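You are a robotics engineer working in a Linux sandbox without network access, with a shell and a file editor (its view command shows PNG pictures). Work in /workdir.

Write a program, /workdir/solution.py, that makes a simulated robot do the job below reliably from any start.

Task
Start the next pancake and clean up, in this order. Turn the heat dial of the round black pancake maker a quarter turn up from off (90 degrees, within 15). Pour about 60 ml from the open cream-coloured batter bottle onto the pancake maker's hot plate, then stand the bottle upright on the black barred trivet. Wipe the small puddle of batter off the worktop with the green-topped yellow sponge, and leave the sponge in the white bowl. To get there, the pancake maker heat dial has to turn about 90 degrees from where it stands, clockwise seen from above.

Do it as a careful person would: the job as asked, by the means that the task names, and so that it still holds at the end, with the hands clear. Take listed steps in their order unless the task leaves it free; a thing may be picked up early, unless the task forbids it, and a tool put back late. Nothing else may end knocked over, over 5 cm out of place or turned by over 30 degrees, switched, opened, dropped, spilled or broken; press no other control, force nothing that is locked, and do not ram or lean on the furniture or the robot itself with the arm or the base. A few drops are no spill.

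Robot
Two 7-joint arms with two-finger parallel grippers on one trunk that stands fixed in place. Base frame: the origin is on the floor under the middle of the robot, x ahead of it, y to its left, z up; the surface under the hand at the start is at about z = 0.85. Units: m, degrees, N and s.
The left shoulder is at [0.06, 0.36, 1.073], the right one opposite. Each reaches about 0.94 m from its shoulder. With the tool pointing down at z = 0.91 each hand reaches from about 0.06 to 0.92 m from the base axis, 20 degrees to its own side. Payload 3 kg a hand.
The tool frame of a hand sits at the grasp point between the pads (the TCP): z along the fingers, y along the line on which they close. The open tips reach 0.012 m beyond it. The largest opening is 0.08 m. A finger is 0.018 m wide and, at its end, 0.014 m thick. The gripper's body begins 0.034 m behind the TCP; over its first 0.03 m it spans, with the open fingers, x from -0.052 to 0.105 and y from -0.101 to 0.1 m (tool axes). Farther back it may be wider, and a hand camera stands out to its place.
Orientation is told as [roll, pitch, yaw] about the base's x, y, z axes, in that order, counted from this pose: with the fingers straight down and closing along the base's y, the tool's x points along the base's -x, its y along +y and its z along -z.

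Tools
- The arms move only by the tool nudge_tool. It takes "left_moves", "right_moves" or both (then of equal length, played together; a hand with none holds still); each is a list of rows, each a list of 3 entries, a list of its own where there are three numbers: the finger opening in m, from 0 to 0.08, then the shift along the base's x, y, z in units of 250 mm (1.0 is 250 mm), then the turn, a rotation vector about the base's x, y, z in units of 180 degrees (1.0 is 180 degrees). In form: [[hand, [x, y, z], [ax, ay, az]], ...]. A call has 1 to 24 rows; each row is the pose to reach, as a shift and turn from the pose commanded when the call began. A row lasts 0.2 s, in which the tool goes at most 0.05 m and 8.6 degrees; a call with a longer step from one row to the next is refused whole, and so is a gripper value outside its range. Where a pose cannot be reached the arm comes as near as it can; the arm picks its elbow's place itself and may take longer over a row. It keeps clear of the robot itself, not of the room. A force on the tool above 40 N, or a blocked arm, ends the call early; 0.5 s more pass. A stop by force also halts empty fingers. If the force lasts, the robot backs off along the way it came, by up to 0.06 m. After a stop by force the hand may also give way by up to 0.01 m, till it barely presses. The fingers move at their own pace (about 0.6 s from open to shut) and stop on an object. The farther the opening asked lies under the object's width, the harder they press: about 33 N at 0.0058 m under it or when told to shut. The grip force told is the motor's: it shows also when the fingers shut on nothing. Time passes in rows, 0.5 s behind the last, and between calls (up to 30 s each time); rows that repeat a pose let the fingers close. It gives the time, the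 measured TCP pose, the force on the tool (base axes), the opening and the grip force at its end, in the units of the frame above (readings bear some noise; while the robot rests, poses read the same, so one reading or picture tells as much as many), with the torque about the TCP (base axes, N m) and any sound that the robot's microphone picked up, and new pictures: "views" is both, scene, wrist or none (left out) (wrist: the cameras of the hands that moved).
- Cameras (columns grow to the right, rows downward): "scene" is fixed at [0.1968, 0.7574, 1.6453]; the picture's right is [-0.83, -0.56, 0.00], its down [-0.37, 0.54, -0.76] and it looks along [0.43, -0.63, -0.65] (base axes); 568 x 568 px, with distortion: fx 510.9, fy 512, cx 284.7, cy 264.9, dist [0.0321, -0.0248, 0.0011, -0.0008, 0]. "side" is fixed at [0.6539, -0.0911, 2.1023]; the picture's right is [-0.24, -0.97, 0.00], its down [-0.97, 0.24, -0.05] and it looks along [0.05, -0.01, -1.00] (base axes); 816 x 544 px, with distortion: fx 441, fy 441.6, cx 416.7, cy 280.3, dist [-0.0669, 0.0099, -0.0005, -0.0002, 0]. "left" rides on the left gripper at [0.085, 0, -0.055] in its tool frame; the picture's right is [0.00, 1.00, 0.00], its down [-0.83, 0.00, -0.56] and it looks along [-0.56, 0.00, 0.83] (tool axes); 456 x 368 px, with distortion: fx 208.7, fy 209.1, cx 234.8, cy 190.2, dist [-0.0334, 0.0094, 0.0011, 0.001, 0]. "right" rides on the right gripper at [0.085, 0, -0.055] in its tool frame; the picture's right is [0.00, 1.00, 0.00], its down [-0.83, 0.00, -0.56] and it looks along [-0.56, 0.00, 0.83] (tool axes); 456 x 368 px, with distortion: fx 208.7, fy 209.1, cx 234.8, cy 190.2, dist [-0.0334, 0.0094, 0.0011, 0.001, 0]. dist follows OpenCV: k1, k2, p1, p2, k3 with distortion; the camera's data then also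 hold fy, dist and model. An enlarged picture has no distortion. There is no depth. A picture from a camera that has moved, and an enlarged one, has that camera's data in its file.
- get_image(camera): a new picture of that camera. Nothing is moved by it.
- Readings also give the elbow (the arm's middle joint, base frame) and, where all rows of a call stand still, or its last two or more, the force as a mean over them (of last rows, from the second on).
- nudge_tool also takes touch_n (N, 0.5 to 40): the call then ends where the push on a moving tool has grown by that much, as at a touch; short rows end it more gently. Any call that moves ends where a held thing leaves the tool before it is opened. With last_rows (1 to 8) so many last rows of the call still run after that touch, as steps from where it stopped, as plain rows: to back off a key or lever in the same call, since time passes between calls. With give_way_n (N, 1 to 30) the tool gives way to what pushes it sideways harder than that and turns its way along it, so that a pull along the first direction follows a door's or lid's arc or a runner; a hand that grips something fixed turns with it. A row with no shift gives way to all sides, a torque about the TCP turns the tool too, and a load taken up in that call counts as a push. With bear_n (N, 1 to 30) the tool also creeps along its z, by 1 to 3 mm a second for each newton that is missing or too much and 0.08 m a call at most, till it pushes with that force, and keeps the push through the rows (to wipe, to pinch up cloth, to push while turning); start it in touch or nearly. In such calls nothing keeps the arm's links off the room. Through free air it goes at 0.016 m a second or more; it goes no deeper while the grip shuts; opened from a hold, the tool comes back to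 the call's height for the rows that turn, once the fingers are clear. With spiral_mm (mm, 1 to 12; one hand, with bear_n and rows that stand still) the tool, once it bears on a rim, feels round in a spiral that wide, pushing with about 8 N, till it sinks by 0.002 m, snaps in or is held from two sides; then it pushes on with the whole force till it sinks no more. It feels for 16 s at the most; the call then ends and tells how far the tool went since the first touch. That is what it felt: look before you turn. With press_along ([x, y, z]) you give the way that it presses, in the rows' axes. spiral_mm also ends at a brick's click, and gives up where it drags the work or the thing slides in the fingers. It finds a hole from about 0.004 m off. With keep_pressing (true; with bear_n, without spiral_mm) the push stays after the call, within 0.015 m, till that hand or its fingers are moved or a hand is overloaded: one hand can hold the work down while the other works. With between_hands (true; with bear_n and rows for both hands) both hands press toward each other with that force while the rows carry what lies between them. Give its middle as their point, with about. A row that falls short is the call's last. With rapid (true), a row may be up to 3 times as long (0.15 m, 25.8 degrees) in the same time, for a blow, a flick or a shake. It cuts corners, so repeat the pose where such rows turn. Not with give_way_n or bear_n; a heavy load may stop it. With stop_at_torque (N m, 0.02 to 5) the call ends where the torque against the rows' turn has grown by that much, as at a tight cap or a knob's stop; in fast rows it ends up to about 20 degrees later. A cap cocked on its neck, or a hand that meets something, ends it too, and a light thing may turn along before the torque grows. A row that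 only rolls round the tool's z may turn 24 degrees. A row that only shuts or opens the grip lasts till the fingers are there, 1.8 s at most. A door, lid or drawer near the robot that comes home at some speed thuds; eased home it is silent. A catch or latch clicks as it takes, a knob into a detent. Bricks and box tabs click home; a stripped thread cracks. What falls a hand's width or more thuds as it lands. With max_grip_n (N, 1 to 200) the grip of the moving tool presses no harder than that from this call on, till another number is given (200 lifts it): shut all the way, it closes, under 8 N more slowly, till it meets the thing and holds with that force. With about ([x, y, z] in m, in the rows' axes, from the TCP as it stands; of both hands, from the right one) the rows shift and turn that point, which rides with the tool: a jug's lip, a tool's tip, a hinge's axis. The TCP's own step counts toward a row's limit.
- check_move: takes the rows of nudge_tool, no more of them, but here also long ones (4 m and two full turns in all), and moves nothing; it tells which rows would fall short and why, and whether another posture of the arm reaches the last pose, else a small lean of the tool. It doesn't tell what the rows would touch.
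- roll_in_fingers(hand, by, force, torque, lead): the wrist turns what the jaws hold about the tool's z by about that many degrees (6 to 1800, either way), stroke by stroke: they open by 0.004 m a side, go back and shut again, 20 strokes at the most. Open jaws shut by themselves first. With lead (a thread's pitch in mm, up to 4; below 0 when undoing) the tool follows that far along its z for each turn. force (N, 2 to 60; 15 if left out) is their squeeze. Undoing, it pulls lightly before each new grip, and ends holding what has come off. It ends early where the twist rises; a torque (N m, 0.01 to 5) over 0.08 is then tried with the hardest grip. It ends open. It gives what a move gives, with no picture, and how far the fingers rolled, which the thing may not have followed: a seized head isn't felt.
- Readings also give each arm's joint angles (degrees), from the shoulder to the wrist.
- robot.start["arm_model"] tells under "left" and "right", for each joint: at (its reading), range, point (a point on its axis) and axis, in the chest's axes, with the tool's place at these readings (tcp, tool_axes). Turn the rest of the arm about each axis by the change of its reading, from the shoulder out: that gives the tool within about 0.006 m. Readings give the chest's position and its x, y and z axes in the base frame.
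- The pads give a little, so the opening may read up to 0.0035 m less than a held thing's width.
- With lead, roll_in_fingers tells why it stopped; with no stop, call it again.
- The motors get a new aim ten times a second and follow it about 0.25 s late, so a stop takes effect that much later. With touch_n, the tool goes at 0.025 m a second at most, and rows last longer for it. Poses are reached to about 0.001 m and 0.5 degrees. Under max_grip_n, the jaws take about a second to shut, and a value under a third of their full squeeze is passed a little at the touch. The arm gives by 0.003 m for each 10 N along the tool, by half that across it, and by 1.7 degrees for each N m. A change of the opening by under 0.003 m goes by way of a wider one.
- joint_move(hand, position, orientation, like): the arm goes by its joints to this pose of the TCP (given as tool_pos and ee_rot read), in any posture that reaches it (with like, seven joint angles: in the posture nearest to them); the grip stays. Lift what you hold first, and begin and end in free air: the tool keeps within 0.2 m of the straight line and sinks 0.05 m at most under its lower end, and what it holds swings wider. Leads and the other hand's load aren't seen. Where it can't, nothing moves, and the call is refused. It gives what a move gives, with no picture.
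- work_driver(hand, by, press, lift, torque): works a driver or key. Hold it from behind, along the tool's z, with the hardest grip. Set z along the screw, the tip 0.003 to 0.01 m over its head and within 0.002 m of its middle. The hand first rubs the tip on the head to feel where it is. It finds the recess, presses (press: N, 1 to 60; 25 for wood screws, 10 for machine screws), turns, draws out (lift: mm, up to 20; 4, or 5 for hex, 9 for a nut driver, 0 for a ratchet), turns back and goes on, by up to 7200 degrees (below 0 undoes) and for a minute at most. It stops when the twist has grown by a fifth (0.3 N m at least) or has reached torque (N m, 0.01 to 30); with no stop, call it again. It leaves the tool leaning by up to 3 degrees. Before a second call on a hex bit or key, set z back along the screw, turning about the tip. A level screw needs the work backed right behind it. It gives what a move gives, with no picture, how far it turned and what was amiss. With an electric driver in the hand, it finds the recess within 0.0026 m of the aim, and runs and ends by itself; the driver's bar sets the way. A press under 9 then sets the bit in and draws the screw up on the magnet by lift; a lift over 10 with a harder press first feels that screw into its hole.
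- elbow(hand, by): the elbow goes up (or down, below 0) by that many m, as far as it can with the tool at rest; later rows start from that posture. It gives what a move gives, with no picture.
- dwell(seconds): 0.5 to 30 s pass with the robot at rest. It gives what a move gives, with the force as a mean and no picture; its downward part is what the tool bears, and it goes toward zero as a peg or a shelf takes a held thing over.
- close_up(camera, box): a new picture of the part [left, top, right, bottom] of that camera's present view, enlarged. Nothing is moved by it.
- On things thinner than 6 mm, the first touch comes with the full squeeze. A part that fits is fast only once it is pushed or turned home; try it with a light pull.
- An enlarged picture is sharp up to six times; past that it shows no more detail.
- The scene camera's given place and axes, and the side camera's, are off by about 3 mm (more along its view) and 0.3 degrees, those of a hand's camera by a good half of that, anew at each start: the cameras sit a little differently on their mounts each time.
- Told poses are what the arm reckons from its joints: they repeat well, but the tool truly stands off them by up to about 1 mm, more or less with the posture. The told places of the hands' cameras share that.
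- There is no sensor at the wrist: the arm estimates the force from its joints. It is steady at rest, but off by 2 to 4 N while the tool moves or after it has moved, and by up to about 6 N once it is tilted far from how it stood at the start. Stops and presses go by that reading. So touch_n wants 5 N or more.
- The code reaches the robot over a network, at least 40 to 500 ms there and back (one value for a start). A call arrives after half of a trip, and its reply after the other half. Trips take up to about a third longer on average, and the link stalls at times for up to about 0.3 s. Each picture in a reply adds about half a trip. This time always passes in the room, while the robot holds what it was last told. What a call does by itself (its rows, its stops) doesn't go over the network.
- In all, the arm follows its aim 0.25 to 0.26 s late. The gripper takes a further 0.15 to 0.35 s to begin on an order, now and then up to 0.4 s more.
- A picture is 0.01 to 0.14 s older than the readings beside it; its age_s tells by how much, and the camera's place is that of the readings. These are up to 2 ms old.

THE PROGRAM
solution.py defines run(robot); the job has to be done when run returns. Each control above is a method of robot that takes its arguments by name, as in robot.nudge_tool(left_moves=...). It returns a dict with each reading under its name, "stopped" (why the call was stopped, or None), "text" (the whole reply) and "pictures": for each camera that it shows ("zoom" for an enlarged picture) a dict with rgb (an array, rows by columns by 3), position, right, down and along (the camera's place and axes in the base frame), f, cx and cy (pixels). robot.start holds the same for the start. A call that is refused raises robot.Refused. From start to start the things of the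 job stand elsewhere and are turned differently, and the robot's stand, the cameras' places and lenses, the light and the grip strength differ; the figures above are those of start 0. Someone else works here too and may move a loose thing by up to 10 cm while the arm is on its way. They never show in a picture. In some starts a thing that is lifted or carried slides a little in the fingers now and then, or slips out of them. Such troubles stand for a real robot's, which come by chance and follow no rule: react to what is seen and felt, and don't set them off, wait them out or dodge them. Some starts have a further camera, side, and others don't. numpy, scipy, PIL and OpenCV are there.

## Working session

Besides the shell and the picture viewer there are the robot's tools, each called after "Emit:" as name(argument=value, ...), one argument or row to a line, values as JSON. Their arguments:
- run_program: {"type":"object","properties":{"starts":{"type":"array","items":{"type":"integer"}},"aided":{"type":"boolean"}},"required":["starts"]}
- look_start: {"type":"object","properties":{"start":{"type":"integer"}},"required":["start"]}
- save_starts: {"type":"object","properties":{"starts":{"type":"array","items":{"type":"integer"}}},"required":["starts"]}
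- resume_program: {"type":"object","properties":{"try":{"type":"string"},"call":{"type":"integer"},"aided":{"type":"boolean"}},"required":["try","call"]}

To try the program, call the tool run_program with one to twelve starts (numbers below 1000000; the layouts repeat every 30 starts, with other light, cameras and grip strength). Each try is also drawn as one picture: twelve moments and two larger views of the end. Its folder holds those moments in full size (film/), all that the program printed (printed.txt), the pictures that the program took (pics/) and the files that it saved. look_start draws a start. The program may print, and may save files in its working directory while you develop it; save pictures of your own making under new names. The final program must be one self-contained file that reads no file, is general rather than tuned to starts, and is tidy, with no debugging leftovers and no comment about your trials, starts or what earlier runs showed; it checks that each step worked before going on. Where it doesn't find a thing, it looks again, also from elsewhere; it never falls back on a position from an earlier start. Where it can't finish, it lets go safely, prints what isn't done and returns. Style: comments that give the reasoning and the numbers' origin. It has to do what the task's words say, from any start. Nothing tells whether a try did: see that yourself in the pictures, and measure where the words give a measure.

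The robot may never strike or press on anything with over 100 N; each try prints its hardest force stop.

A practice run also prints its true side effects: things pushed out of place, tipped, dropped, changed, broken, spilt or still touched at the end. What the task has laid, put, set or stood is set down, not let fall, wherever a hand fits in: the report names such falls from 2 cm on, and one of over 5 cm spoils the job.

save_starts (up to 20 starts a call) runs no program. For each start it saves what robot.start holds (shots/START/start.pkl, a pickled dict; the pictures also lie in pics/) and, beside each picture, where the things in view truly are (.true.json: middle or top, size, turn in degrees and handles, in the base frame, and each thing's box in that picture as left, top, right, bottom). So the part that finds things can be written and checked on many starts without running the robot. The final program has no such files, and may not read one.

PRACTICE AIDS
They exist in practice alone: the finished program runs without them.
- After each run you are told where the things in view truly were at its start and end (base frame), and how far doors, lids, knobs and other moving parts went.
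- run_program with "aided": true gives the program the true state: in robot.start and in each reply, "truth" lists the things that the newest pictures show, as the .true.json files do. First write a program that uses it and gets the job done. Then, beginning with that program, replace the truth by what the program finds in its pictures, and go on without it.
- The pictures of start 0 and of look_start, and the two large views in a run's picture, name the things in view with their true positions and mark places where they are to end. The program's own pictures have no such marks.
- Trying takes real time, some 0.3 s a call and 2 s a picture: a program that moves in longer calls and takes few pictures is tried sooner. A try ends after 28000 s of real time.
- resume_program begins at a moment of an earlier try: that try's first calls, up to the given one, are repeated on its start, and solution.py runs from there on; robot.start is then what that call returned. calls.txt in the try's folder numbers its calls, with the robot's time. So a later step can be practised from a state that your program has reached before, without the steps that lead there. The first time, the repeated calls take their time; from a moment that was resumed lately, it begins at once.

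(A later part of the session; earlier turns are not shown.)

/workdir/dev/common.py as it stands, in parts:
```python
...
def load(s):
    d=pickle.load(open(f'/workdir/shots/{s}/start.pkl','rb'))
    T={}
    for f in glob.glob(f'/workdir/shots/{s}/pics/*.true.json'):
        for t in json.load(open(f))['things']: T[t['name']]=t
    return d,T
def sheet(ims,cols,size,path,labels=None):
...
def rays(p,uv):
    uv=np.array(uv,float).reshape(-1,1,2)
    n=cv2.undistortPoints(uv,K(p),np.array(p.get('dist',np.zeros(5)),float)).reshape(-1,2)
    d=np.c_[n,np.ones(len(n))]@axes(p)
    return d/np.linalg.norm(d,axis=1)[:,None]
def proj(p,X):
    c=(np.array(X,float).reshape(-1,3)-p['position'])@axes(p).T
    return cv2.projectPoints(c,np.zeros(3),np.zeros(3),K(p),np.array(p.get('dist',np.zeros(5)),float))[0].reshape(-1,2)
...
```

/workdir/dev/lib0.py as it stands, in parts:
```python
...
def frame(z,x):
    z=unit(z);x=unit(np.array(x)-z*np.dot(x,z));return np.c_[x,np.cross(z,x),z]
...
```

View /workdir/view/a.png

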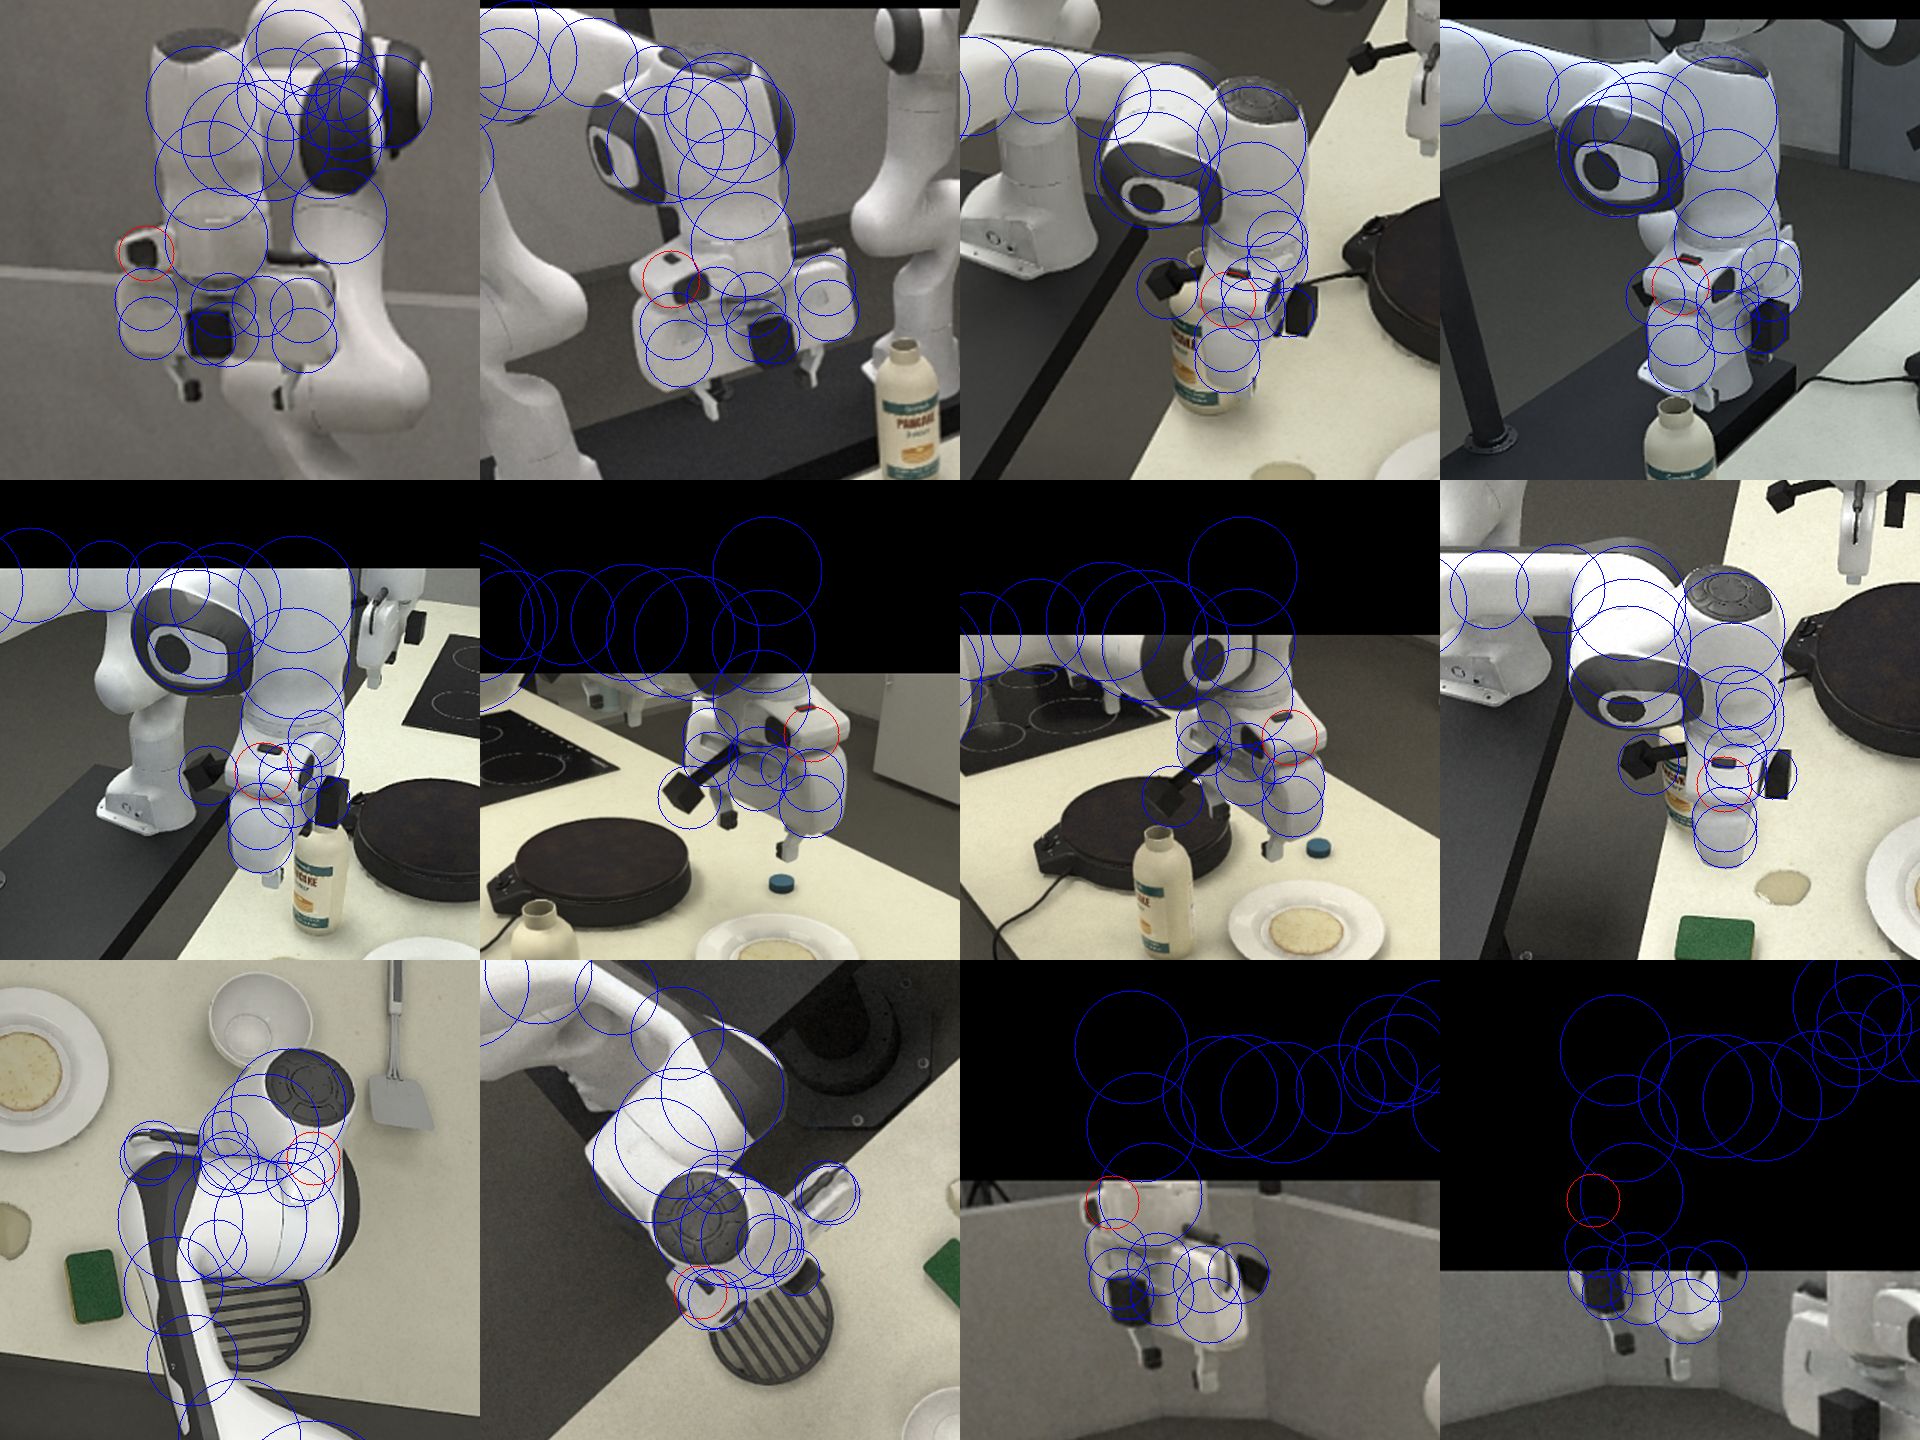

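```bash
mkdir -p /workdir/src; cd /workdir/src; cat > p0_head.py <<'E'
"""Start the next pancake and clean up.

The left hand turns the heat dial and serves as a movable eye. The right hand
pours, stands the bottle on the trivet, wipes the puddle up and leaves the
sponge in the bowl. Things are found by their known shape and colour, looked
for again just before they are touched, and every step is checked by sight or
by feel. Units are metres, degrees, newtons and millilitres, in the base frame.
"""
from collections import namedtuple

import cv2
import numpy as np
from scipy import ndimage
from scipy.optimize import least_squares, minimize
from scipy.spatial.transform import Rotation

# Sizes as measured on the things themselves; heights are above the floor.
WORKTOP = 0.85
HOT_PLATE_RADIUS, HOT_PLATE_TOP = 0.15, 0.916
DIAL_FROM_PLATE, DIAL_HEIGHT, DIAL_LEAN = 0.181, 0.888, 23.4
BOTTLE_RADIUS, BOTTLE_HEIGHT = 0.042, 0.212
BORE_RADIUS, NECK_BORE_RADIUS = 0.041, 0.019
TRIVET_RADIUS, TRIVET_TOP = 0.09, 0.868
SPONGE_LENGTH, SPONGE_WIDTH, SPONGE_TOP = 0.09, 0.06, 0.882
BOWL_RADIUS, BOWL_TOP = 0.075, 0.918
DISH_RADIUS, DISH_TOP = 0.128, 0.872

OPEN, SHUT = 0.08, 0.0
UP = np.array([0.0, 0.0, 1.0])
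# The hand camera's place in the tool frame, and the angle of its view to the fingers.
CAMERA_PLACE, CAMERA_SLANT = np.array([0.085, 0.0, -0.055]), 34.0


class Unfinished(Exception):
    """A step cannot be completed; the message says why."""


# ---------------------------------------------------------------- geometry

Pose = namedtuple("Pose", "place axes")  # the columns of axes are the tool's x, y and z


def unit(v):
    return v / np.linalg.norm(v, axis=-1, keepdims=True)


def heading(degrees):
    """Level unit vector(s) at that angle from the base's x."""
    a = np.radians(degrees)
    return np.stack([np.cos(a), np.sin(a), np.zeros_like(a)], axis=-1)


def bearing(v):
    return np.degrees(np.arctan2(v[1], v[0]))


def turn(axis, degrees):
    return Rotation.from_rotvec(np.radians(degrees) * np.asarray(axis, float)).as_matrix()


def at_height(point, z):
    return np.array([point[0], point[1], z])


def apart(a, b):
    """Distance of two points as seen from above."""
    return float(np.hypot(a[0] - b[0], a[1] - b[1]))


def tool_axes(roll, pitch, yaw):
    """Tool axes for an orientation as the robot tells it."""
    return Rotation.from_euler("xyz", [roll, pitch, yaw], degrees=True).as_matrix() @ np.diag([-1.0, 1.0, -1.0])


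def pointing(fingers, camera_side):
    """Tool axes from two unit vectors at right angles: along the fingers and toward the camera."""
    return np.column_stack([camera_side, np.cross(fingers, camera_side), fingers])


def shifted(pose, by):
    return Pose(pose.place + by, pose.axes)


def backed(pose, distance):
    return shifted(pose, -distance * pose.axes[:, 2])


def between(a, b, share):
    spin = Rotation.from_matrix(b.axes @ np.swapaxes(a.axes, -1, -2)).as_rotvec()
    return Pose(a.place + share * (b.place - a.place), Rotation.from_rotvec(share * spin).as_matrix() @ a.axes)


def steps_needed(a, b, metres, degrees):
    angle = np.degrees(Rotation.from_matrix(b.axes @ np.swapaxes(a.axes, -1, -2)).magnitude())
    length = np.linalg.norm(b.place - a.place, axis=-1)
    return max(1, int(np.ceil(max(np.max(length) / metres, np.max(angle) / degrees))))


def viewpoint(target, distance, slant, yaw):
    """Pose from which the hand camera looks at target, slanted from straight down toward yaw."""
    axes = tool_axes(0, CAMERA_SLANT - slant, yaw)
    view = np.sin(np.radians(slant)) * heading(yaw) - np.cos(np.radians(slant)) * UP
    return Pose(target - distance * view - axes @ CAMERA_PLACE, axes)


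E
cat > p1_arm.py <<'E'
# ---------------------------------------------------------------- the arms

# Balls that cover the right arm, fitted to its outline in the fixed cameras; the left is its mirror image.
# Upper arm: share of the way from shoulder to joint 3, radius. Elbow: offset along its axis, radius.
UPPER_ARM_BALLS = np.array([(0.0, 0.075), (0.35, 0.065), (0.7, 0.06)])
ELBOW_BALLS = np.array([(-0.06, 0.055), (0.0, 0.06), (0.06, 0.055)])
# Forearm: offsets from the wrist along the axes of joints 5 and 6, radius.
FOREARM_BALLS = np.array([(-0.29, 0, 0.058), (-0.22, 0, 0.055), (-0.18, 0.05, 0.045), (-0.12, 0.08, 0.035),
                          (-0.06, 0.09, 0.04), (0, 0.08, 0.052), (0, 0.025, 0.053), (0, -0.03, 0.052)])
# Hand: place in the tool frame, radius.
HAND_BALLS = np.array([(0, 0, -0.25, 0.047), (0, 0, -0.195, 0.047), (0, 0, -0.14, 0.046), (0, -0.068, -0.125, 0.027),
                       (0.085, 0, -0.06, 0.026), (0.05, 0, -0.085, 0.018), (-0.037, 0, -0.06, 0.022)]
                      + [(0, y, z, 0.027) for y in np.linspace(-0.078, 0.078, 5) for z in (-0.058, -0.085)])
# Obstacles are upright cylinders (x, y, radius, top). These two are always there: worktop and mast.
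FIXTURES = [(0.0, 0.0, 9.0, WORKTOP), (0.0, 0.0, 0.06, 3.0)]


class Arm:
    """One arm: moves it, and rehearses routes on its joint model."""

    def __init__(self, robot, side):
        self.robot, self.side = robot, side
        self.mirror = 1 if side == "right" else -1
        model = robot.start["arm_model"][side]
        chest, origin = np.array(robot.start["chest axes"]), np.array(robot.start["chest position"])
        self.rest, self.limits = np.radians(model["at"]), np.radians(model["range"])
        self.pivots, self.spindles = np.array(model["point"]) @ chest + origin, unit(np.array(model["axis"]) @ chest)
        self.rest_pose = Pose(np.array(model["tcp"]) @ chest + origin, (np.array(model["tool_axes"]) @ chest).T)
        self.read(robot.start)
        self.aim = self.pose  # rows count from the commanded pose, not from the measured one
        self.grip = min(self.opening, OPEN)

    def read(self, reply):
        self.pose = Pose(np.array(reply[self.side + "_tool_pos"]), tool_axes(*reply[self.side + "_ee_rot"]))
        self.opening = reply[self.side + "_opening"]
        self.force = np.array(reply[self.side + "_contact_force"])
        self.joints = np.radians(reply[self.side + "_joint angles"])

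    def play(self, poses, grip=None, **options):
        """Run one row for each pose. False if the arm was stopped or fell short."""
        self.grip = self.grip if grip is None else grip
        for first in range(0, len(poses), 24):
            batch = poses[first:first + 24]
            rows = [[float(self.grip), ((p.place - self.aim.place) / 0.25).tolist(),
                     (Rotation.from_matrix(p.axes @ self.aim.axes.T).as_rotvec() / np.pi).tolist()] for p in batch]
            reply = self.robot.nudge_tool(**{self.side + "_moves": rows}, **options)
            self.read(reply)
            if reply["stopped"] or "out of reach" in reply["text"]:
                self.aim = self.pose
                return False
            self.aim = batch[-1]
        return True

    def go(self, *route, grip=None, pace=0.04, swing=7.0, **options):
        """Go straight from pose to pose, at most pace metres and swing degrees a row."""
        poses, last = [], self.aim
        for pose in route:
            n = steps_needed(last, pose, pace, swing)
            poses += [between(last, pose, (i + 1) / n) for i in range(n)]
            last = pose
        return self.play(poses, grip, **options)

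    def set_grip(self, opening, **options):
        self.play([self.aim], opening, **options)

    def chain(self, joints):
        """Tool pose, joint places and joint axes for each row of joint angles."""
        spin, shift = np.tile(np.eye(3), (len(joints), 1, 1)), np.zeros((len(joints), 3))
        pivots, spindles = [], []
        for pivot, spindle, angle in zip(self.pivots, self.spindles, (joints - self.rest).T):
            pivots.append(spin @ pivot + shift)
            spindles.append(spin @ spindle)
            spin = spin @ Rotation.from_rotvec(np.outer(angle, spindle)).as_matrix()
            shift = pivots[-1] - spin @ pivot
        tool = Pose(spin @ self.rest_pose.place + shift, spin @ self.rest_pose.axes)
        return tool, np.stack(pivots, 1), np.stack(spindles, 1)

    def balls(self, joints):
        """Centres (for each row of joint angles) and radii of the balls that cover the arm."""
        tool, at, axis = self.chain(joints)
        centres = [at[:, [1]] + UPPER_ARM_BALLS[:, :1] * (at[:, [2]] - at[:, [1]]),
                   at[:, [3]] + ELBOW_BALLS[:, :1] * axis[:, [3]],
                   at[:, [5]] + self.mirror * FOREARM_BALLS[:, :2] @ axis[:, 4:6],
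                   tool.place[:, None] + (HAND_BALLS[:, :3] * [1, self.mirror, 1]) @ np.swapaxes(tool.axes, 1, 2)]
        radii = [group[:, -1] for group in (UPPER_ARM_BALLS, ELBOW_BALLS, FOREARM_BALLS, HAND_BALLS)]
        return np.concatenate(centres, 1), np.concatenate(radii)

    def follow(self, joints, goal):
        """Joint angles for nearby goals, and what is left of the error. Like the arm, it moves its joints least."""
        for _ in range(3):
            tool, at, axis = self.chain(joints)
            twist = Rotation.from_matrix(goal.axes @ np.swapaxes(tool.axes, 1, 2)).as_rotvec()
            error = np.hstack([goal.place - tool.place, 0.3 * twist])
            rates = np.concatenate([np.cross(axis, tool.place[:, None] - at), 0.3 * axis], 2)
            change = rates @ np.linalg.solve(np.swapaxes(rates, 1, 2) @ rates + 1e-4 * np.eye(6), error[..., None])
            joints = np.clip(joints + np.clip(change[..., 0], -0.4, 0.4), *self.limits.T)
        return joints, np.linalg.norm(error, axis=1)

    def rehearse(self, routes, obstacles):
        """The least room, in metres, that each route leaves; below zero it cannot be driven.

        Routes are equally long lists of poses. A degree left to a joint's end counts as 3 mm.
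        """
        cylinders = np.array(FIXTURES + list(obstacles))
        joints = np.tile(self.joints, (len(routes), 1))
        last, room = self.chain(joints)[0], np.full(len(routes), np.inf)
        for stage in zip(*routes):
            goal = Pose(np.array([p.place for p in stage]), np.array([p.axes for p in stage]))
            n = steps_needed(last, goal, 0.025, 6)
            for i in range(n):
                joints, error = self.follow(joints, between(last, goal, (i + 1) / n))
                centres, radii = self.balls(joints)
                beside = np.linalg.norm(centres[:, :, None, :2] - cylinders[:, :2], axis=-1) - cylinders[:, 2]
                above = centres[:, :, None, 2] - cylinders[:, 3]
                gaps = np.hypot(np.maximum(beside, 0), np.maximum(above, 0)) - radii[:, None]
                slack = np.degrees(np.minimum(joints - self.limits[:, 0], self.limits[:, 1] - joints).min(1))
                room = np.minimum.reduce([room, gaps.min((1, 2)), 0.003 * slack, np.where(error > 0.002, -error, 1)])
            last = goal
        return room


E
cd ../dev; cat > k5.py <<'E'
from common import *
exec(open('../src/p0_head.py').read()+open('../src/p1_arm.py').read())
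import time,types
np.set_printoptions(precision=3,suppress=True,linewidth=170)
def drive(A,route):
    q=A.joints[None];last=A.chain(q)[0]
    for p in route:
        g=Pose(p.place[None],p.axes[None]);n=steps_needed(last,g,.02,5)
        for i in range(n): q,e=A.follow(q,between(last,g,(i+1)/n))
        last=g
    A.joints=q[0]
def level(p,az): return Pose(np.array(p)-0.022*heading(az),pointing(heading(az),UP))
for s in range(30):
    d,T=load(s);A=Arm(types.SimpleNamespace(start=d),'right')
    c=lambda n:np.array(T[n]['centre'])
    pc=at_height(c('pancake maker')+0.023*heading(-17),.916);b=c('batter bottle');tr=c('trivet');sp=c('sponge');bw=c('cereal bowl');dish=c('pancake maker')+[.096,-.395,0]
    obs=[(*pc[:2],.165,.916),(*(pc+.181*heading(163))[:2],.06,.905),(*tr[:2],.09,.868),(*sp[:2],.055,.882),(*bw[:2],.075,.918),(*dish[:2],.128,.872)]
    home=Pose(np.array([.5,-.3,1.22]),tool_axes(0,0,0));drive(A,[home])
    via=Pose(np.array([.5,-.15,1.2]),tool_axes(0,0,110))
    st=Pose(at_height(pc+[-.03,-.135,0],1.04),pointing(heading(0),UP));tl=Pose(st.place,turn([1,0,0],-95)@st.axes)
    az=np.arange(-80,21,10);R=[]
    for a in az:
        g=level(at_height(b,.945),a);R.append([via,shifted(backed(g,.06),.2*UP),backed(g,.06),g,shifted(g,.1*UP),st,tl,st])
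    t=time.time();r=A.rehearse(R,obs);i=np.argmax(np.minimum(r,.04)-abs(az+30)*1e-4);drive(A,R[i]);t=time.time()-t
    az2=np.arange(-110,-19,10);R=[]
    for a in az2:
        g=level(at_height(tr,.963),a);R.append([shifted(g,.077*UP),g,backed(g,.07),shifted(backed(g,.07),.22*UP),via,home])
    r2=A.rehearse(R,obs);j=np.argmax(np.minimum(r2,.04)-abs(az2+70)*1e-4);drive(A,R[j])
    print(s,az[i],(r*1000).astype(int),az2[j],(r2*1000).astype(int),np.degrees(A.joints).astype(int),round(t,1))
E
python k5.py
```

```text
0 -30 [-1753    -2     5    19    19    19    19    19    19    19    19] -70 [   25    21    21    21    25    24   -10  -134  -329 -1111] [ 12 -20  -3 118  -1  82   8] 0.3
1 -50 [ 19  19  19  19   1 -16 -15 -22 -33 -47 -46] -70 [  36   36   36   36   36   36   20  -16 -154 -384] [  7 -20   0 118   0  82   7] 0.4
2 -30 [ 19  19  19  19  19  19  19  19  19  19 -12] -70 [32 35 35 35 35 35 35 27 11  0] [ -5 -21  11 118   4  82   4] 0.4
3 -30 [-69  10  19  19  19  19  19  19  19  14  19] -70 [ 34  35  35  35  35  35  35  22  -4 -77] [  6 -20   1 118   0  82   7] 0.3
4 -30 [19 19 19 19 19 19 19 19 19 19 19] -70 [ 34  35  35  35  35  35  35  15 -26 -97] [  2 -20   4 118   1  82   6] 0.3
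5 -30 [19 19 19 19 19 19 19 19 19 19 19] -70 [  35   35   35   35   35   35   28    1  -82 -161] [  4 -20   2 118   0  82   6] 0.3
6 -30 [  19   19   19   19   19   19   19   19   14    0 -243] -70 [   22    21    22    26    35    35    28    11     0 -1115] [ -5 -21  10 118   3  82   4] 0.4
7 -30 [19 19 19 19 19 19 17 19  2 -6 -4] -60 [ 30  22  22  22  22  31  31   7 -41 -95] [  6 -20   0 118   0  82   7] 0.3
8 -30 [19 19 19 19 19 19 19 19 19 19 -5] -70 [33 35 35 35 35 35 35 35 25 10] [ -8 -21  13 118   4  82   3] 0.3
9 -30 [19 19 19 19 19 19 19 19 19 19 19] -60 [   33    24    22    23    31    35    19    -8   -71 -1113] [  8 -20   0 118   0  82   8] 0.3
10 -50 [ 19  19  19  19  -6 -25 -27 -29 -44 -45 -41] -70 [   34    35    35    35    36    33     8   -75  -290 -1116] [  9 -20  -1 118   0  82   8] 0.3
11 -30 [19 19 19 19 19 19 19 19 19 19 15] -70 [ 33  26  26  32  35  35  35  35  23 -27] [  0 -20   6 118   2  82   5] 0.4
12 -50 [  19   19   19   19    4   -1    0  -18  -26  -34 -133] -70 [  35   35   35   35   35   35   20  -28 -172 -409] [  5 -20   1 118   0  82   7] 0.3
13 -70 [  19   19   -3  -31  -51  -36  -47  -46  -65 -373 -986] -70 [  34   35   35   35   35   35   18  -13 -147 -400] [ 12 -20  -3 118  -1  82   8] 0.3
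14 -30 [19 19 19 19 19 19 19 19 19 19 19] -70 [ 27  35  35  35  35  35  35  19  -2 -62] [  0 -20   5 118   2  82   5] 0.3
15 -30 [-1871    19    19    19    19    19    19    19    19    19    19] -70 [ 34  35  35  35  35  35  35  29   5 -57] [  7 -20   0 118   0  82   7] 0.4
16 -50 [ 19  19  19  19  -9 -25 -15 -37 -33 -50 -28] -70 [   35    35    35    35    35    35    14   -53  -300 -1035] [  7 -20   0 118   0  82   7] 0.3
17 -50 [ 19  19  19  19  -9 -24 -13 -35 -27 -40  -8] -70 [  22   33   35   35   35   35   34    7  -70 -181] [  6 -20   1 118   0  82   7] 0.3
18 -30 [ -401 -1825   -17     7    19    19    19    19    19    19    19] -110 [  35   26   21   21   22   27   29    3  -67 -131] [  6 -20   0 118   0  82   7] 0.3
19 -30 [  19   19   19   19   19   19  -11  -10  -27 -168 -181] -70 [33 35 35 35 35 35 35 36 17  0] [-22 -23  24 118   9  83   0] 0.4
20 -30 [19 19 19 19 19 19 19 19 19 19 19] -100 [35 35 28 22 22 23 32 35 23 -4] [ -7 -21  12 118   4  82   3] 0.3
21 -30 [-1757    -6     2    16    19    19    19    19    19    19    15] -70 [   35    36    36    36    36    36    17   -40  -220 -1114] [ 12 -20  -3 118  -1  82   8] 0.3
22 -30 [-66   2   9  19  19  19  19  19  19  19  19] -70 [   35    35    35    35    35    27     2   -69  -132 -1114] [ 11 -20  -3 118  -1  82   8] 0.3
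23 -30 [ -317 -1748     5    19    19    19    19    19    19    19     0] -70 [ 33  35  35  35  35  35  35  19   3 -23] [ 12 -20  -3 118  -1  82   9] 0.3
24 -30 [ 19  19  19  19  19  19  19  19  10 -10  19] -60 [   25    22    22    22    22    33    14   -31  -106 -1117] [  6 -20   0 118   0  82   7] 0.3
25 -30 [19 19 19 19 19 19 19 19 19 19 -2] -70 [   33    33    35    35    35    35    30    16   -15 -1115] [  0 -21   6 118   2  82   5] 0.3
26 -30 [ 19  19  19  19  19  19  19  19 -12  -4 -39] -100 [ 35  35  27  21  21  21  22  18   1 -46] [-16 -22  19 118   7  82   0] 0.3
27 -30 [19 19 19 19 19 18 19  6 -6 -5 14] -60 [   35    35    34    34    34    36    21     4   -26 -1112] [  1 -20   4 118   1  82   6] 0.7
28 -30 [19 19 19 19 19 19 19 19 19 19 19] -70 [   21    21    23    33    35    22     0   -60 -1114 -1114] [  4 -20   2 118   1  82   6] 0.4
29 -50 [-31 -10   4  15   1 -21 -40 -50 -34 -55 -55] -70 [   33    35    35    35    35    20    -3  -128  -352 -1079] [ 16 -21  -7 118  -2  82  10] 0.3
```

```bash
cd /workdir/dev; python - <<'E'
from common import *
d,T=load(35);p=d['pictures']['scene'];r=rays(p,[336,201])[0];o=np.array(p['position']);print(o+r*(0.74-o[2])/r[2])
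ims=[]
for s in [0,2,3,4,5,6,8,9,11,12,14,15]:
    d,T=load(s);p=d['pictures']['scene'];im=p['rgb'].copy()
    for z in np.arange(.74,1.8,.1):
        u=proj(p,[-.14,0,z])[0];cv2.circle(im,(int(u[0]),int(u[1])),2,(255,0,0),-1)
    ims.append(im)
sheet(ims,4,(450,450),'/workdir/view/a.png')
E
```

```text
[-0.22418608  0.00445955  0.74      ]
```

View /workdir/view/a.png

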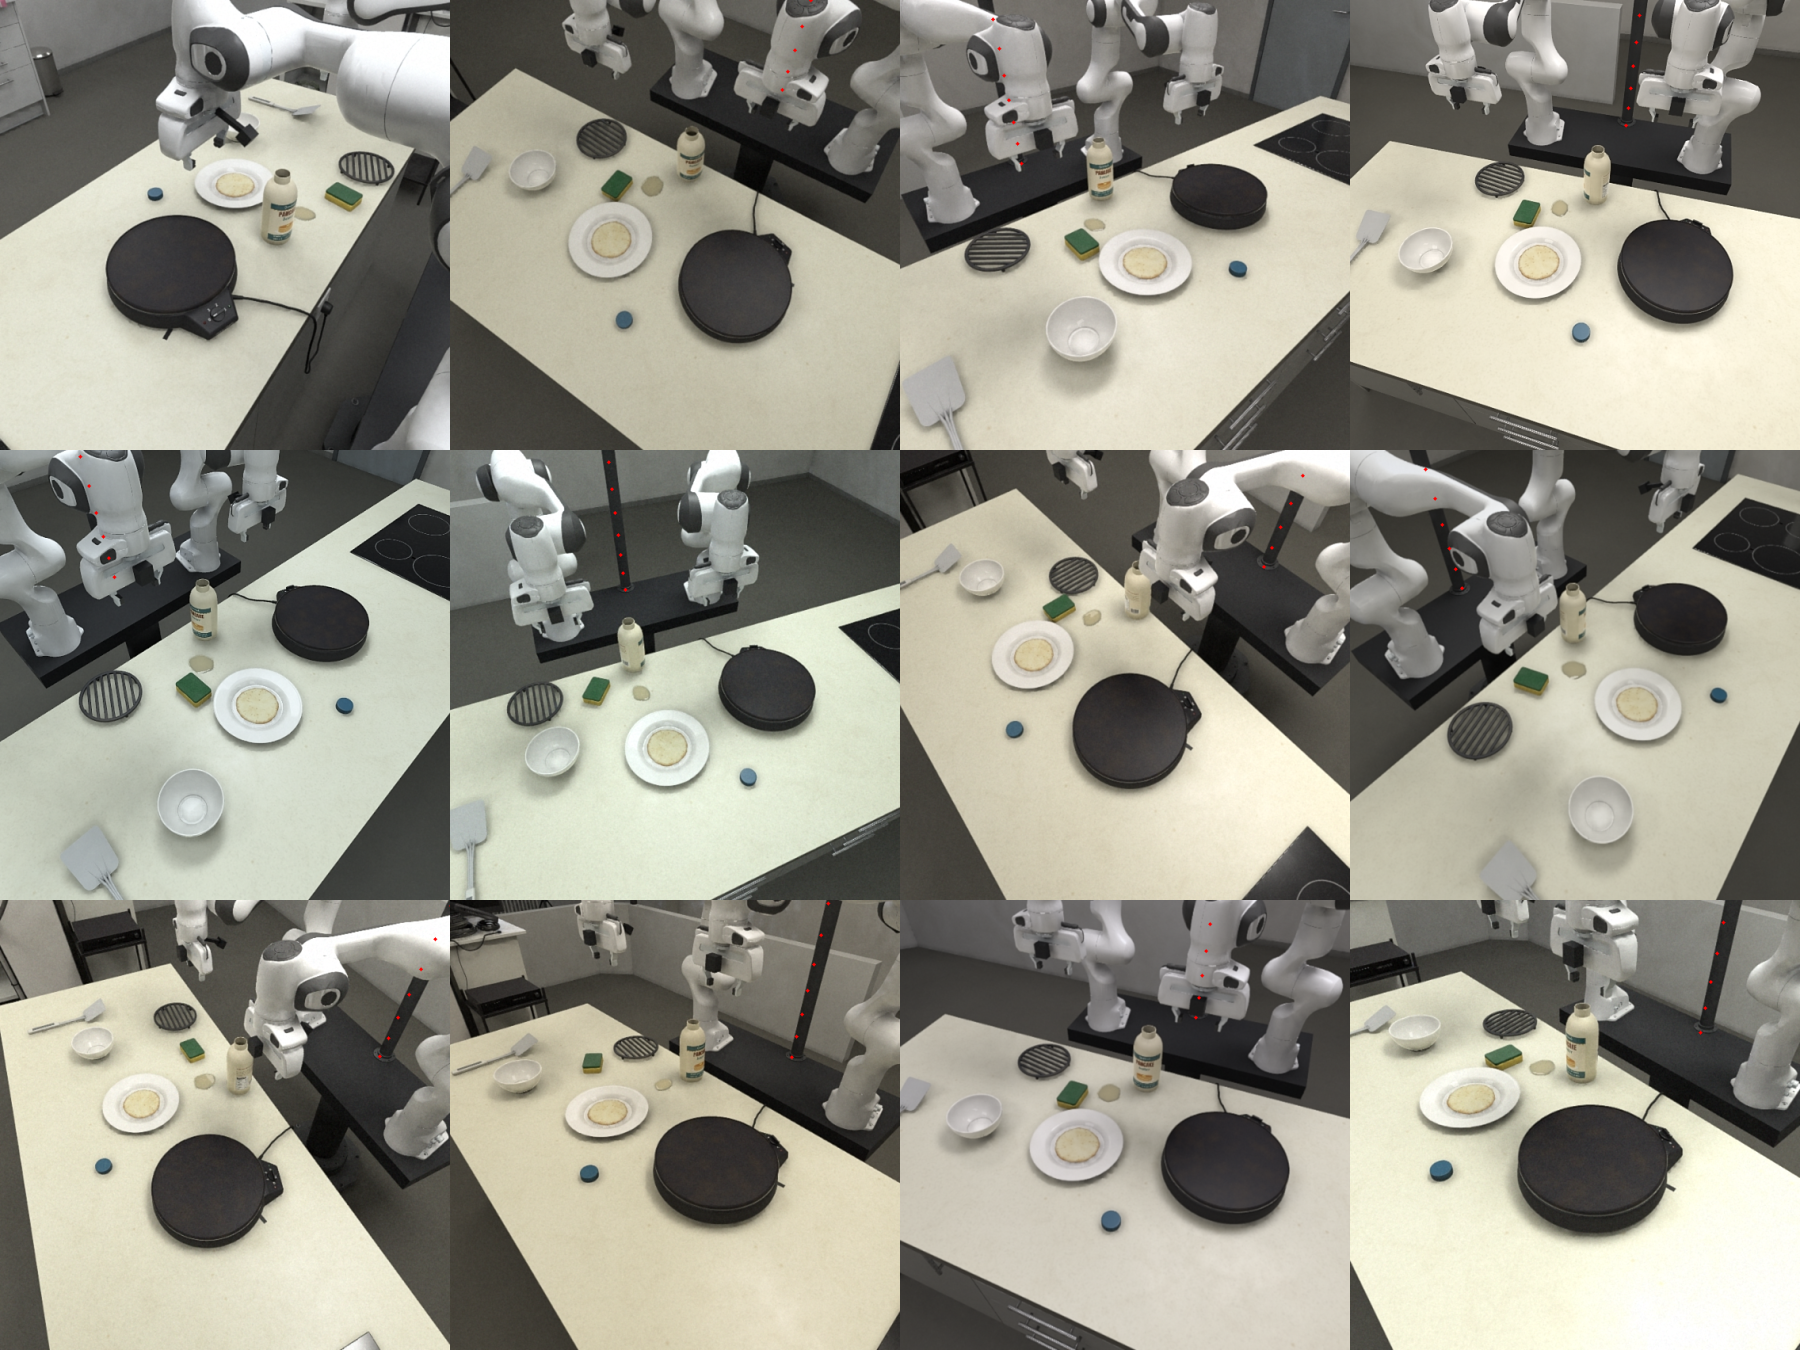

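```bash
cd /workdir/dev; sed -i 's/(0.0, 0.0, 0.06, 3.0)/(-0.15, 0.0, 0.04, 3.0)/' ../src/p1_arm.py; cat > k6.py <<'E'
exec(open('k5.py').read().split('for s in range')[0])
import itertools
for s in range(30):
    d,T=load(s);A=Arm(types.SimpleNamespace(start=d),'right')
    c=lambda n:np.array(T[n]['centre'])
    pc=at_height(c('pancake maker')+0.023*heading(-17),.916);b=c('batter bottle');tr=c('trivet');sp=c('sponge');bw=c('cereal bowl');dish=c('pancake maker')+[.096,-.395,0];pud=c('pancake maker')+[-.13,-.40,0]
    obs=[(*pc[:2],.165,.916),(*tr[:2],.09,.868),(*tr[:2],.042,1.05),(*tr[:2],.022,1.08),(*bw[:2],.075,.918),(*dish[:2],.128,.872)]
    home=Pose(np.array([.5,-.3,1.22]),tool_axes(0,0,0));drive(A,[home,Pose(at_height(pud,1.15),tool_axes(0,0,90))])
    a0=bearing(bw-[.06,-.36,0])
    C=list(itertools.product([0,10,20,30,40,50],[-75,-50,-25,0,25,50,75],[0,180]));R=[]
    for ti,al,spn in C:
        ax=turn(heading(a0+al-90),ti)@tool_axes(0,0,a0+al+spn)
        g=Pose(at_height(bw,.905+ti*.0006),ax);R.append([shifted(g,.12*UP),g])
    t=time.time();r=A.rehearse(R,obs[:4]);r2=A.rehearse(R,obs[4:]);t=time.time()-t
    print(s,round(apart(bw,[.06,-.36]),3),end=' ')
    for ti in [0,10,20,30,40,50]:
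        I=[i for i in range(len(C)) if C[i][0]==ti];i=max(I,key=lambda i:r[i]);print(C[i],int(r[i]*1000),int(r2[i]*1000),end=' | ')
    print(round(t,1))
E
python k6.py; python k5.py | cut -c1-80
```

```text
0 0.849 (0, -75, 180) -228 -228 | (10, -25, 0) -64 -64 | (20, 0, 0) 55 10 | (30, 0, 180) 72 16 | (40, -25, 180) 79 11 | (50, -50, 180) 73 5 | 0.3
1 0.711 (0, -50, 0) 86 18 | (10, -25, 180) 91 23 | (20, -75, 180) 88 20 | (30, -75, 180) 84 16 | (40, -75, 180) 74 11 | (50, -75, 180) 67 5 | 0.3
2 0.758 (0, -75, 0) 72 17 | (10, 75, 0) 79 15 | (20, 75, 0) 68 10 | (30, -75, 180) 56 16 | (40, -75, 180) 51 11 | (50, -75, 180) 50 5 | 0.3
3 0.846 (0, 75, 0) -239 -239 | (10, 0, 180) -20 -20 | (20, -25, 0) 47 10 | (30, -50, 0) 55 6 | (40, -50, 180) 54 11 | (50, -50, 180) 48 5 | 0.2
4 0.824 (0, 75, 0) -141 -141 | (10, 0, 180) 56 23 | (20, 50, 0) 62 10 | (30, 25, 0) 56 6 | (40, 0, 0) 44 2 | (50, -75, 180) 41 5 | 0.3
5 0.841 (0, 0, 180) -222 -222 | (10, 0, 180) -13 -13 | (20, 0, 180) 56 20 | (30, 25, 0) 56 6 | (40, -50, 180) 56 11 | (50, -50, 180) 46 5 | 0.3
6 0.72 (0, -75, 0) 67 17 | (10, -75, 180) 73 23 | (20, -75, 180) 83 20 | (30, -75, 180) 84 16 | (40, -75, 180) 79 11 | (50, -75, 180) 73 5 | 0.3
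7 0.836 (0, 75, 0) -170 -170 | (10, 0, 0) -8 -8 | (20, 0, 0) 68 10 | (30, -50, 180) 77 16 | (40, -50, 180) 79 11 | (50, -50, 180) 73 5 | 0.3
8 0.783 (0, 0, 180) 65 17 | (10, 50, 0) 79 15 | (20, 25, 0) 68 10 | (30, 25, 0) 56 6 | (40, 25, 0) 44 2 | (50, 25, 0) 32 0 | 0.3
9 0.851 (0, 25, 180) -253 -253 | (10, 0, 0) -25 -25 | (20, -25, 0) 62 10 | (30, -50, 180) 64 16 | (40, -50, 180) 73 11 | (50, -50, 180) 73 5 | 0.3
10 0.766 (0, 0, 180) 85 17 | (10, 0, 180) 91 23 | (20, 0, 180) 88 20 | (30, -25, 180) 84 16 | (40, -75, 180) 79 11 | (50, -75, 180) 73 5 | 0.3
11 0.872 (0, -75, 180) -267 -267 | (10, 0, 0) -176 -176 | (20, 0, 180) -13 -13 | (30, 0, 0) 56 6 | (40, -50, 180) 71 11 | (50, -50, 180) 73 5 | 0.3
12 0.836 (0, 25, 0) -216 -216 | (10, 0, 180) -10 -10 | (20, 0, 180) 67 20 | (30, -25, 180) 74 16 | (40, -50, 180) 70 11 | (50, -50, 180) 66 5 | 0.3
13 0.713 (0, -75, 0) 86 18 | (10, 0, 180) 91 23 | (20, -25, 180) 88 20 | (30, 0, 180) 84 16 | (40, -50, 180) 79 11 | (50, -75, 180) 73 5 | 0.3
14 0.792 (0, -75, 0) -2 -2 | (10, 0, 0) 71 15 | (20, 0, 0) 68 10 | (30, -75, 180) 69 16 | (40, -75, 180) 70 11 | (50, -75, 180) 70 5 | 0.3
15 0.73 (0, 0, 180) 85 18 | (10, 75, 0) 79 15 | (20, 75, 0) 68 10 | (30, 75, 0) 56 6 | (40, 75, 0) 44 2 | (50, -75, 180) 34 5 | 0.3
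16 0.748 (0, -50, 0) 85 17 | (10, 0, 180) 91 23 | (20, 0, 180) 88 20 | (30, -75, 180) 84 16 | (40, -75, 180) 79 11 | (50, -75, 180) 73 5 | 0.4
17 0.622 (0, -75, 0) 49 18 | (10, 75, 0) 55 15 | (20, 75, 0) 52 10 | (30, 75, 0) 50 6 | (40, 75, 0) 44 2 | (50, 75, 0) 32 0 | 0.3
18 0.668 (0, 0, 180) 60 18 | (10, -75, 180) 61 23 | (20, -75, 0) 61 10 | (30, -75, 180) 63 16 | (40, -75, 180) 70 11 | (50, -75, 180) 73 5 | 0.3
19 0.672 (0, 0, 0) 62 17 | (10, 75, 0) 60 15 | (20, 75, 0) 59 10 | (30, 75, 0) 56 6 | (40, 50, 0) 44 2 | (50, 75, 0) 32 0 | 0.3
20 0.8 (0, 0, 180) -10 -10 | (10, -50, 0) 73 15 | (20, -75, 180) 73 20 | (30, -75, 180) 83 16 | (40, -75, 180) 79 11 | (50, -75, 180) 73 5 | 0.3
21 0.717 (0, 0, 0) 85 17 | (10, -25, 180) 91 23 | (20, -75, 180) 88 20 | (30, -75, 180) 81 16 | (40, -75, 180) 74 11 | (50, -75, 180) 65 5 | 0.3
22 0.828 (0, -25, 180) -147 -147 | (10, 0, 180) -2 -2 | (20, 0, 180) 88 20 | (30, 0, 180) 84 16 | (40, -25, 180) 79 11 | (50, -25, 180) 73 5 | 0.3
23 0.791 (0, 75, 0) -32 -32 | (10, -50, 180) 82 23 | (20, -50, 180) 88 20 | (30, -50, 180) 84 16 | (40, -50, 180) 79 11 | (50, -75, 180) 73 5 | 0.3
24 0.866 (0, 0, 180) -268 -268 | (10, 25, 0) -143 -143 | (20, 0, 180) -4 -4 | (30, -25, 0) 56 6 | (40, -50, 180) 58 11 | (50, -50, 180) 71 5 | 0.3
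25 0.808 (0, -75, 0) -21 -21 | (10, -25, 180) 91 23 | (20, -25, 180) 88 20 | (30, -25, 180) 84 16 | (40, -50, 180) 79 11 | (50, -75, 180) 73 5 | 0.3
26 0.676 (0, 50, 0) 53 18 | (10, 50, 0) 46 15 | (20, 50, 0) 44 10 | (30, 50, 0) 39 6 | (40, 50, 0) 35 2 | (50, 75, 0) 32 0 | 0.3
27 0.774 (0, 0, 180) 85 17 | (10, 0, 180) 91 23 | (20, 0, 180) 88 20 | (30, -25, 180) 84 16 | (40, -25, 180) 79 11 | (50, -75, 180) 73 5 | 0.3
28 0.68 (0, -75, 0) 74 17 | (10, -75, 180) 81 23 | (20, -75, 180) 88 20 | (30, -75, 180) 84 16 | (40, -75, 180) 79 11 | (50, -75, 180) 73 5 | 0.3
29 0.803 (0, -75, 0) -34 -13 | (10, 0, 0) 73 15 | (20, 0, 180) 88 20 | (30, 0, 180) 84 16 | (40, -25, 180) 79 11 | (50, -25, 180) 73 5 | 0.3
0 -30 [-1753    -2     5    19    19    19    19    19    19    19    19] -70 [ 
1 -30 [19 19 19 19 19 19 19 19 19 19 19] -70 [   36    36    36    36    36    3
2 -30 [ 19  19  19  19  19  19  19  19  19  19 -12] -70 [32 35 35 35 35 35 35 27
3 -30 [-69  19  19  19  19  19  19  19  19  19  19] -70 [ 34  35  35  35  35  35
4 -30 [19 19 19 19 19 19 19 19 19 19 19] -70 [ 34  35  35  35  35  35  35  15 -2
5 -30 [19 19 19 19 19 19 19 19 19 19 19] -70 [  35   35   35   35   35   35   28
6 -30 [  19   19   19   19   19   19   19   19   14    0 -243] -70 [   22    21 
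7 -30 [19 19 19 19 19 19 19 19 19 -6 -4] -60 [ 30  22  22  22  22  31  31   7 -4
8 -30 [19 19 19 19 19 19 19 19 19 19 -5] -70 [33 35 35 35 35 35 35 35 25 10] [ -
9 -30 [19 19 19 19 19 19 19 19 19 19 19] -60 [   33    24    22    23    31    3
10 -30 [19 19 19 19 19 19 19 19 19 19 19] -70 [   34    35    35    36    36    
11 -30 [19 19 19 19 19 19 19 19 19 19 15] -70 [ 33  26  26  32  35  35  35  35  
12 -30 [  19   19   19   19   19   19   19   -4   19    9 -133] -70 [   35    35
13 -30 [  19   19   19   19   19   19  -22   11  -65 -373 -986] -70 [   34    35
14 -30 [19 19 19 19 19 19 19 19 19 19 19] -70 [ 27  35  35  35  35  35  35  19  
15 -30 [-1871    19    19    19    19    19    19    19    19    19    19] -70 [
16 -30 [ 19  19  19  19  19  19  19 -18  19  19 -28] -70 [  35   35   35   35   
17 -30 [19 19 19 19 19 19 19 -5 19 19 -3] -70 [  22   33   35   35   35   35   3
18 -30 [ -401 -1825   -17     7    19    19    19    19    19    19    19] -110 
19 -30 [  19   19   19   19   19   19   -6   19    6 -168 -181] -70 [33 35 35 35
20 -30 [19 19 19 19 19 19 19 19 19 19 19] -100 [35 35 28 22 22 23 32 35 23 -4] [
21 -30 [-1757    -6     2    16    19    19    19    19    19    19    15] -70 [
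22 -30 [-66   2   9  19  19  19  19  19  19  19  19] -70 [   35    35    35    3
23 -30 [ -317 -1748     5    19    19    19    19    19    19    19     0] -70 [
24 -30 [ 19  19  19  19  19  19  19  19  19 -10  19] -60 [   25    22    22    2
25 -30 [19 19 19 19 19 19 19 19 19 19 -2] -70 [   33    33    35    35    35    
26 -30 [ 19  19  19  19  19  19  19  19 -12  -4 -39] -100 [ 35  35  27  21  21  
27 -30 [19 19 19 19 19 19 19 19 -6 -5 14] -60 [   35    35    34    34    34    
28 -30 [19 19 19 19 19 19 19 19 19 19 19] -70 [   21    21    23    33    35    
29 -30 [-14  19  19  19  19  19  19  19  19  19  19] -70 [   33    35    35    3
```

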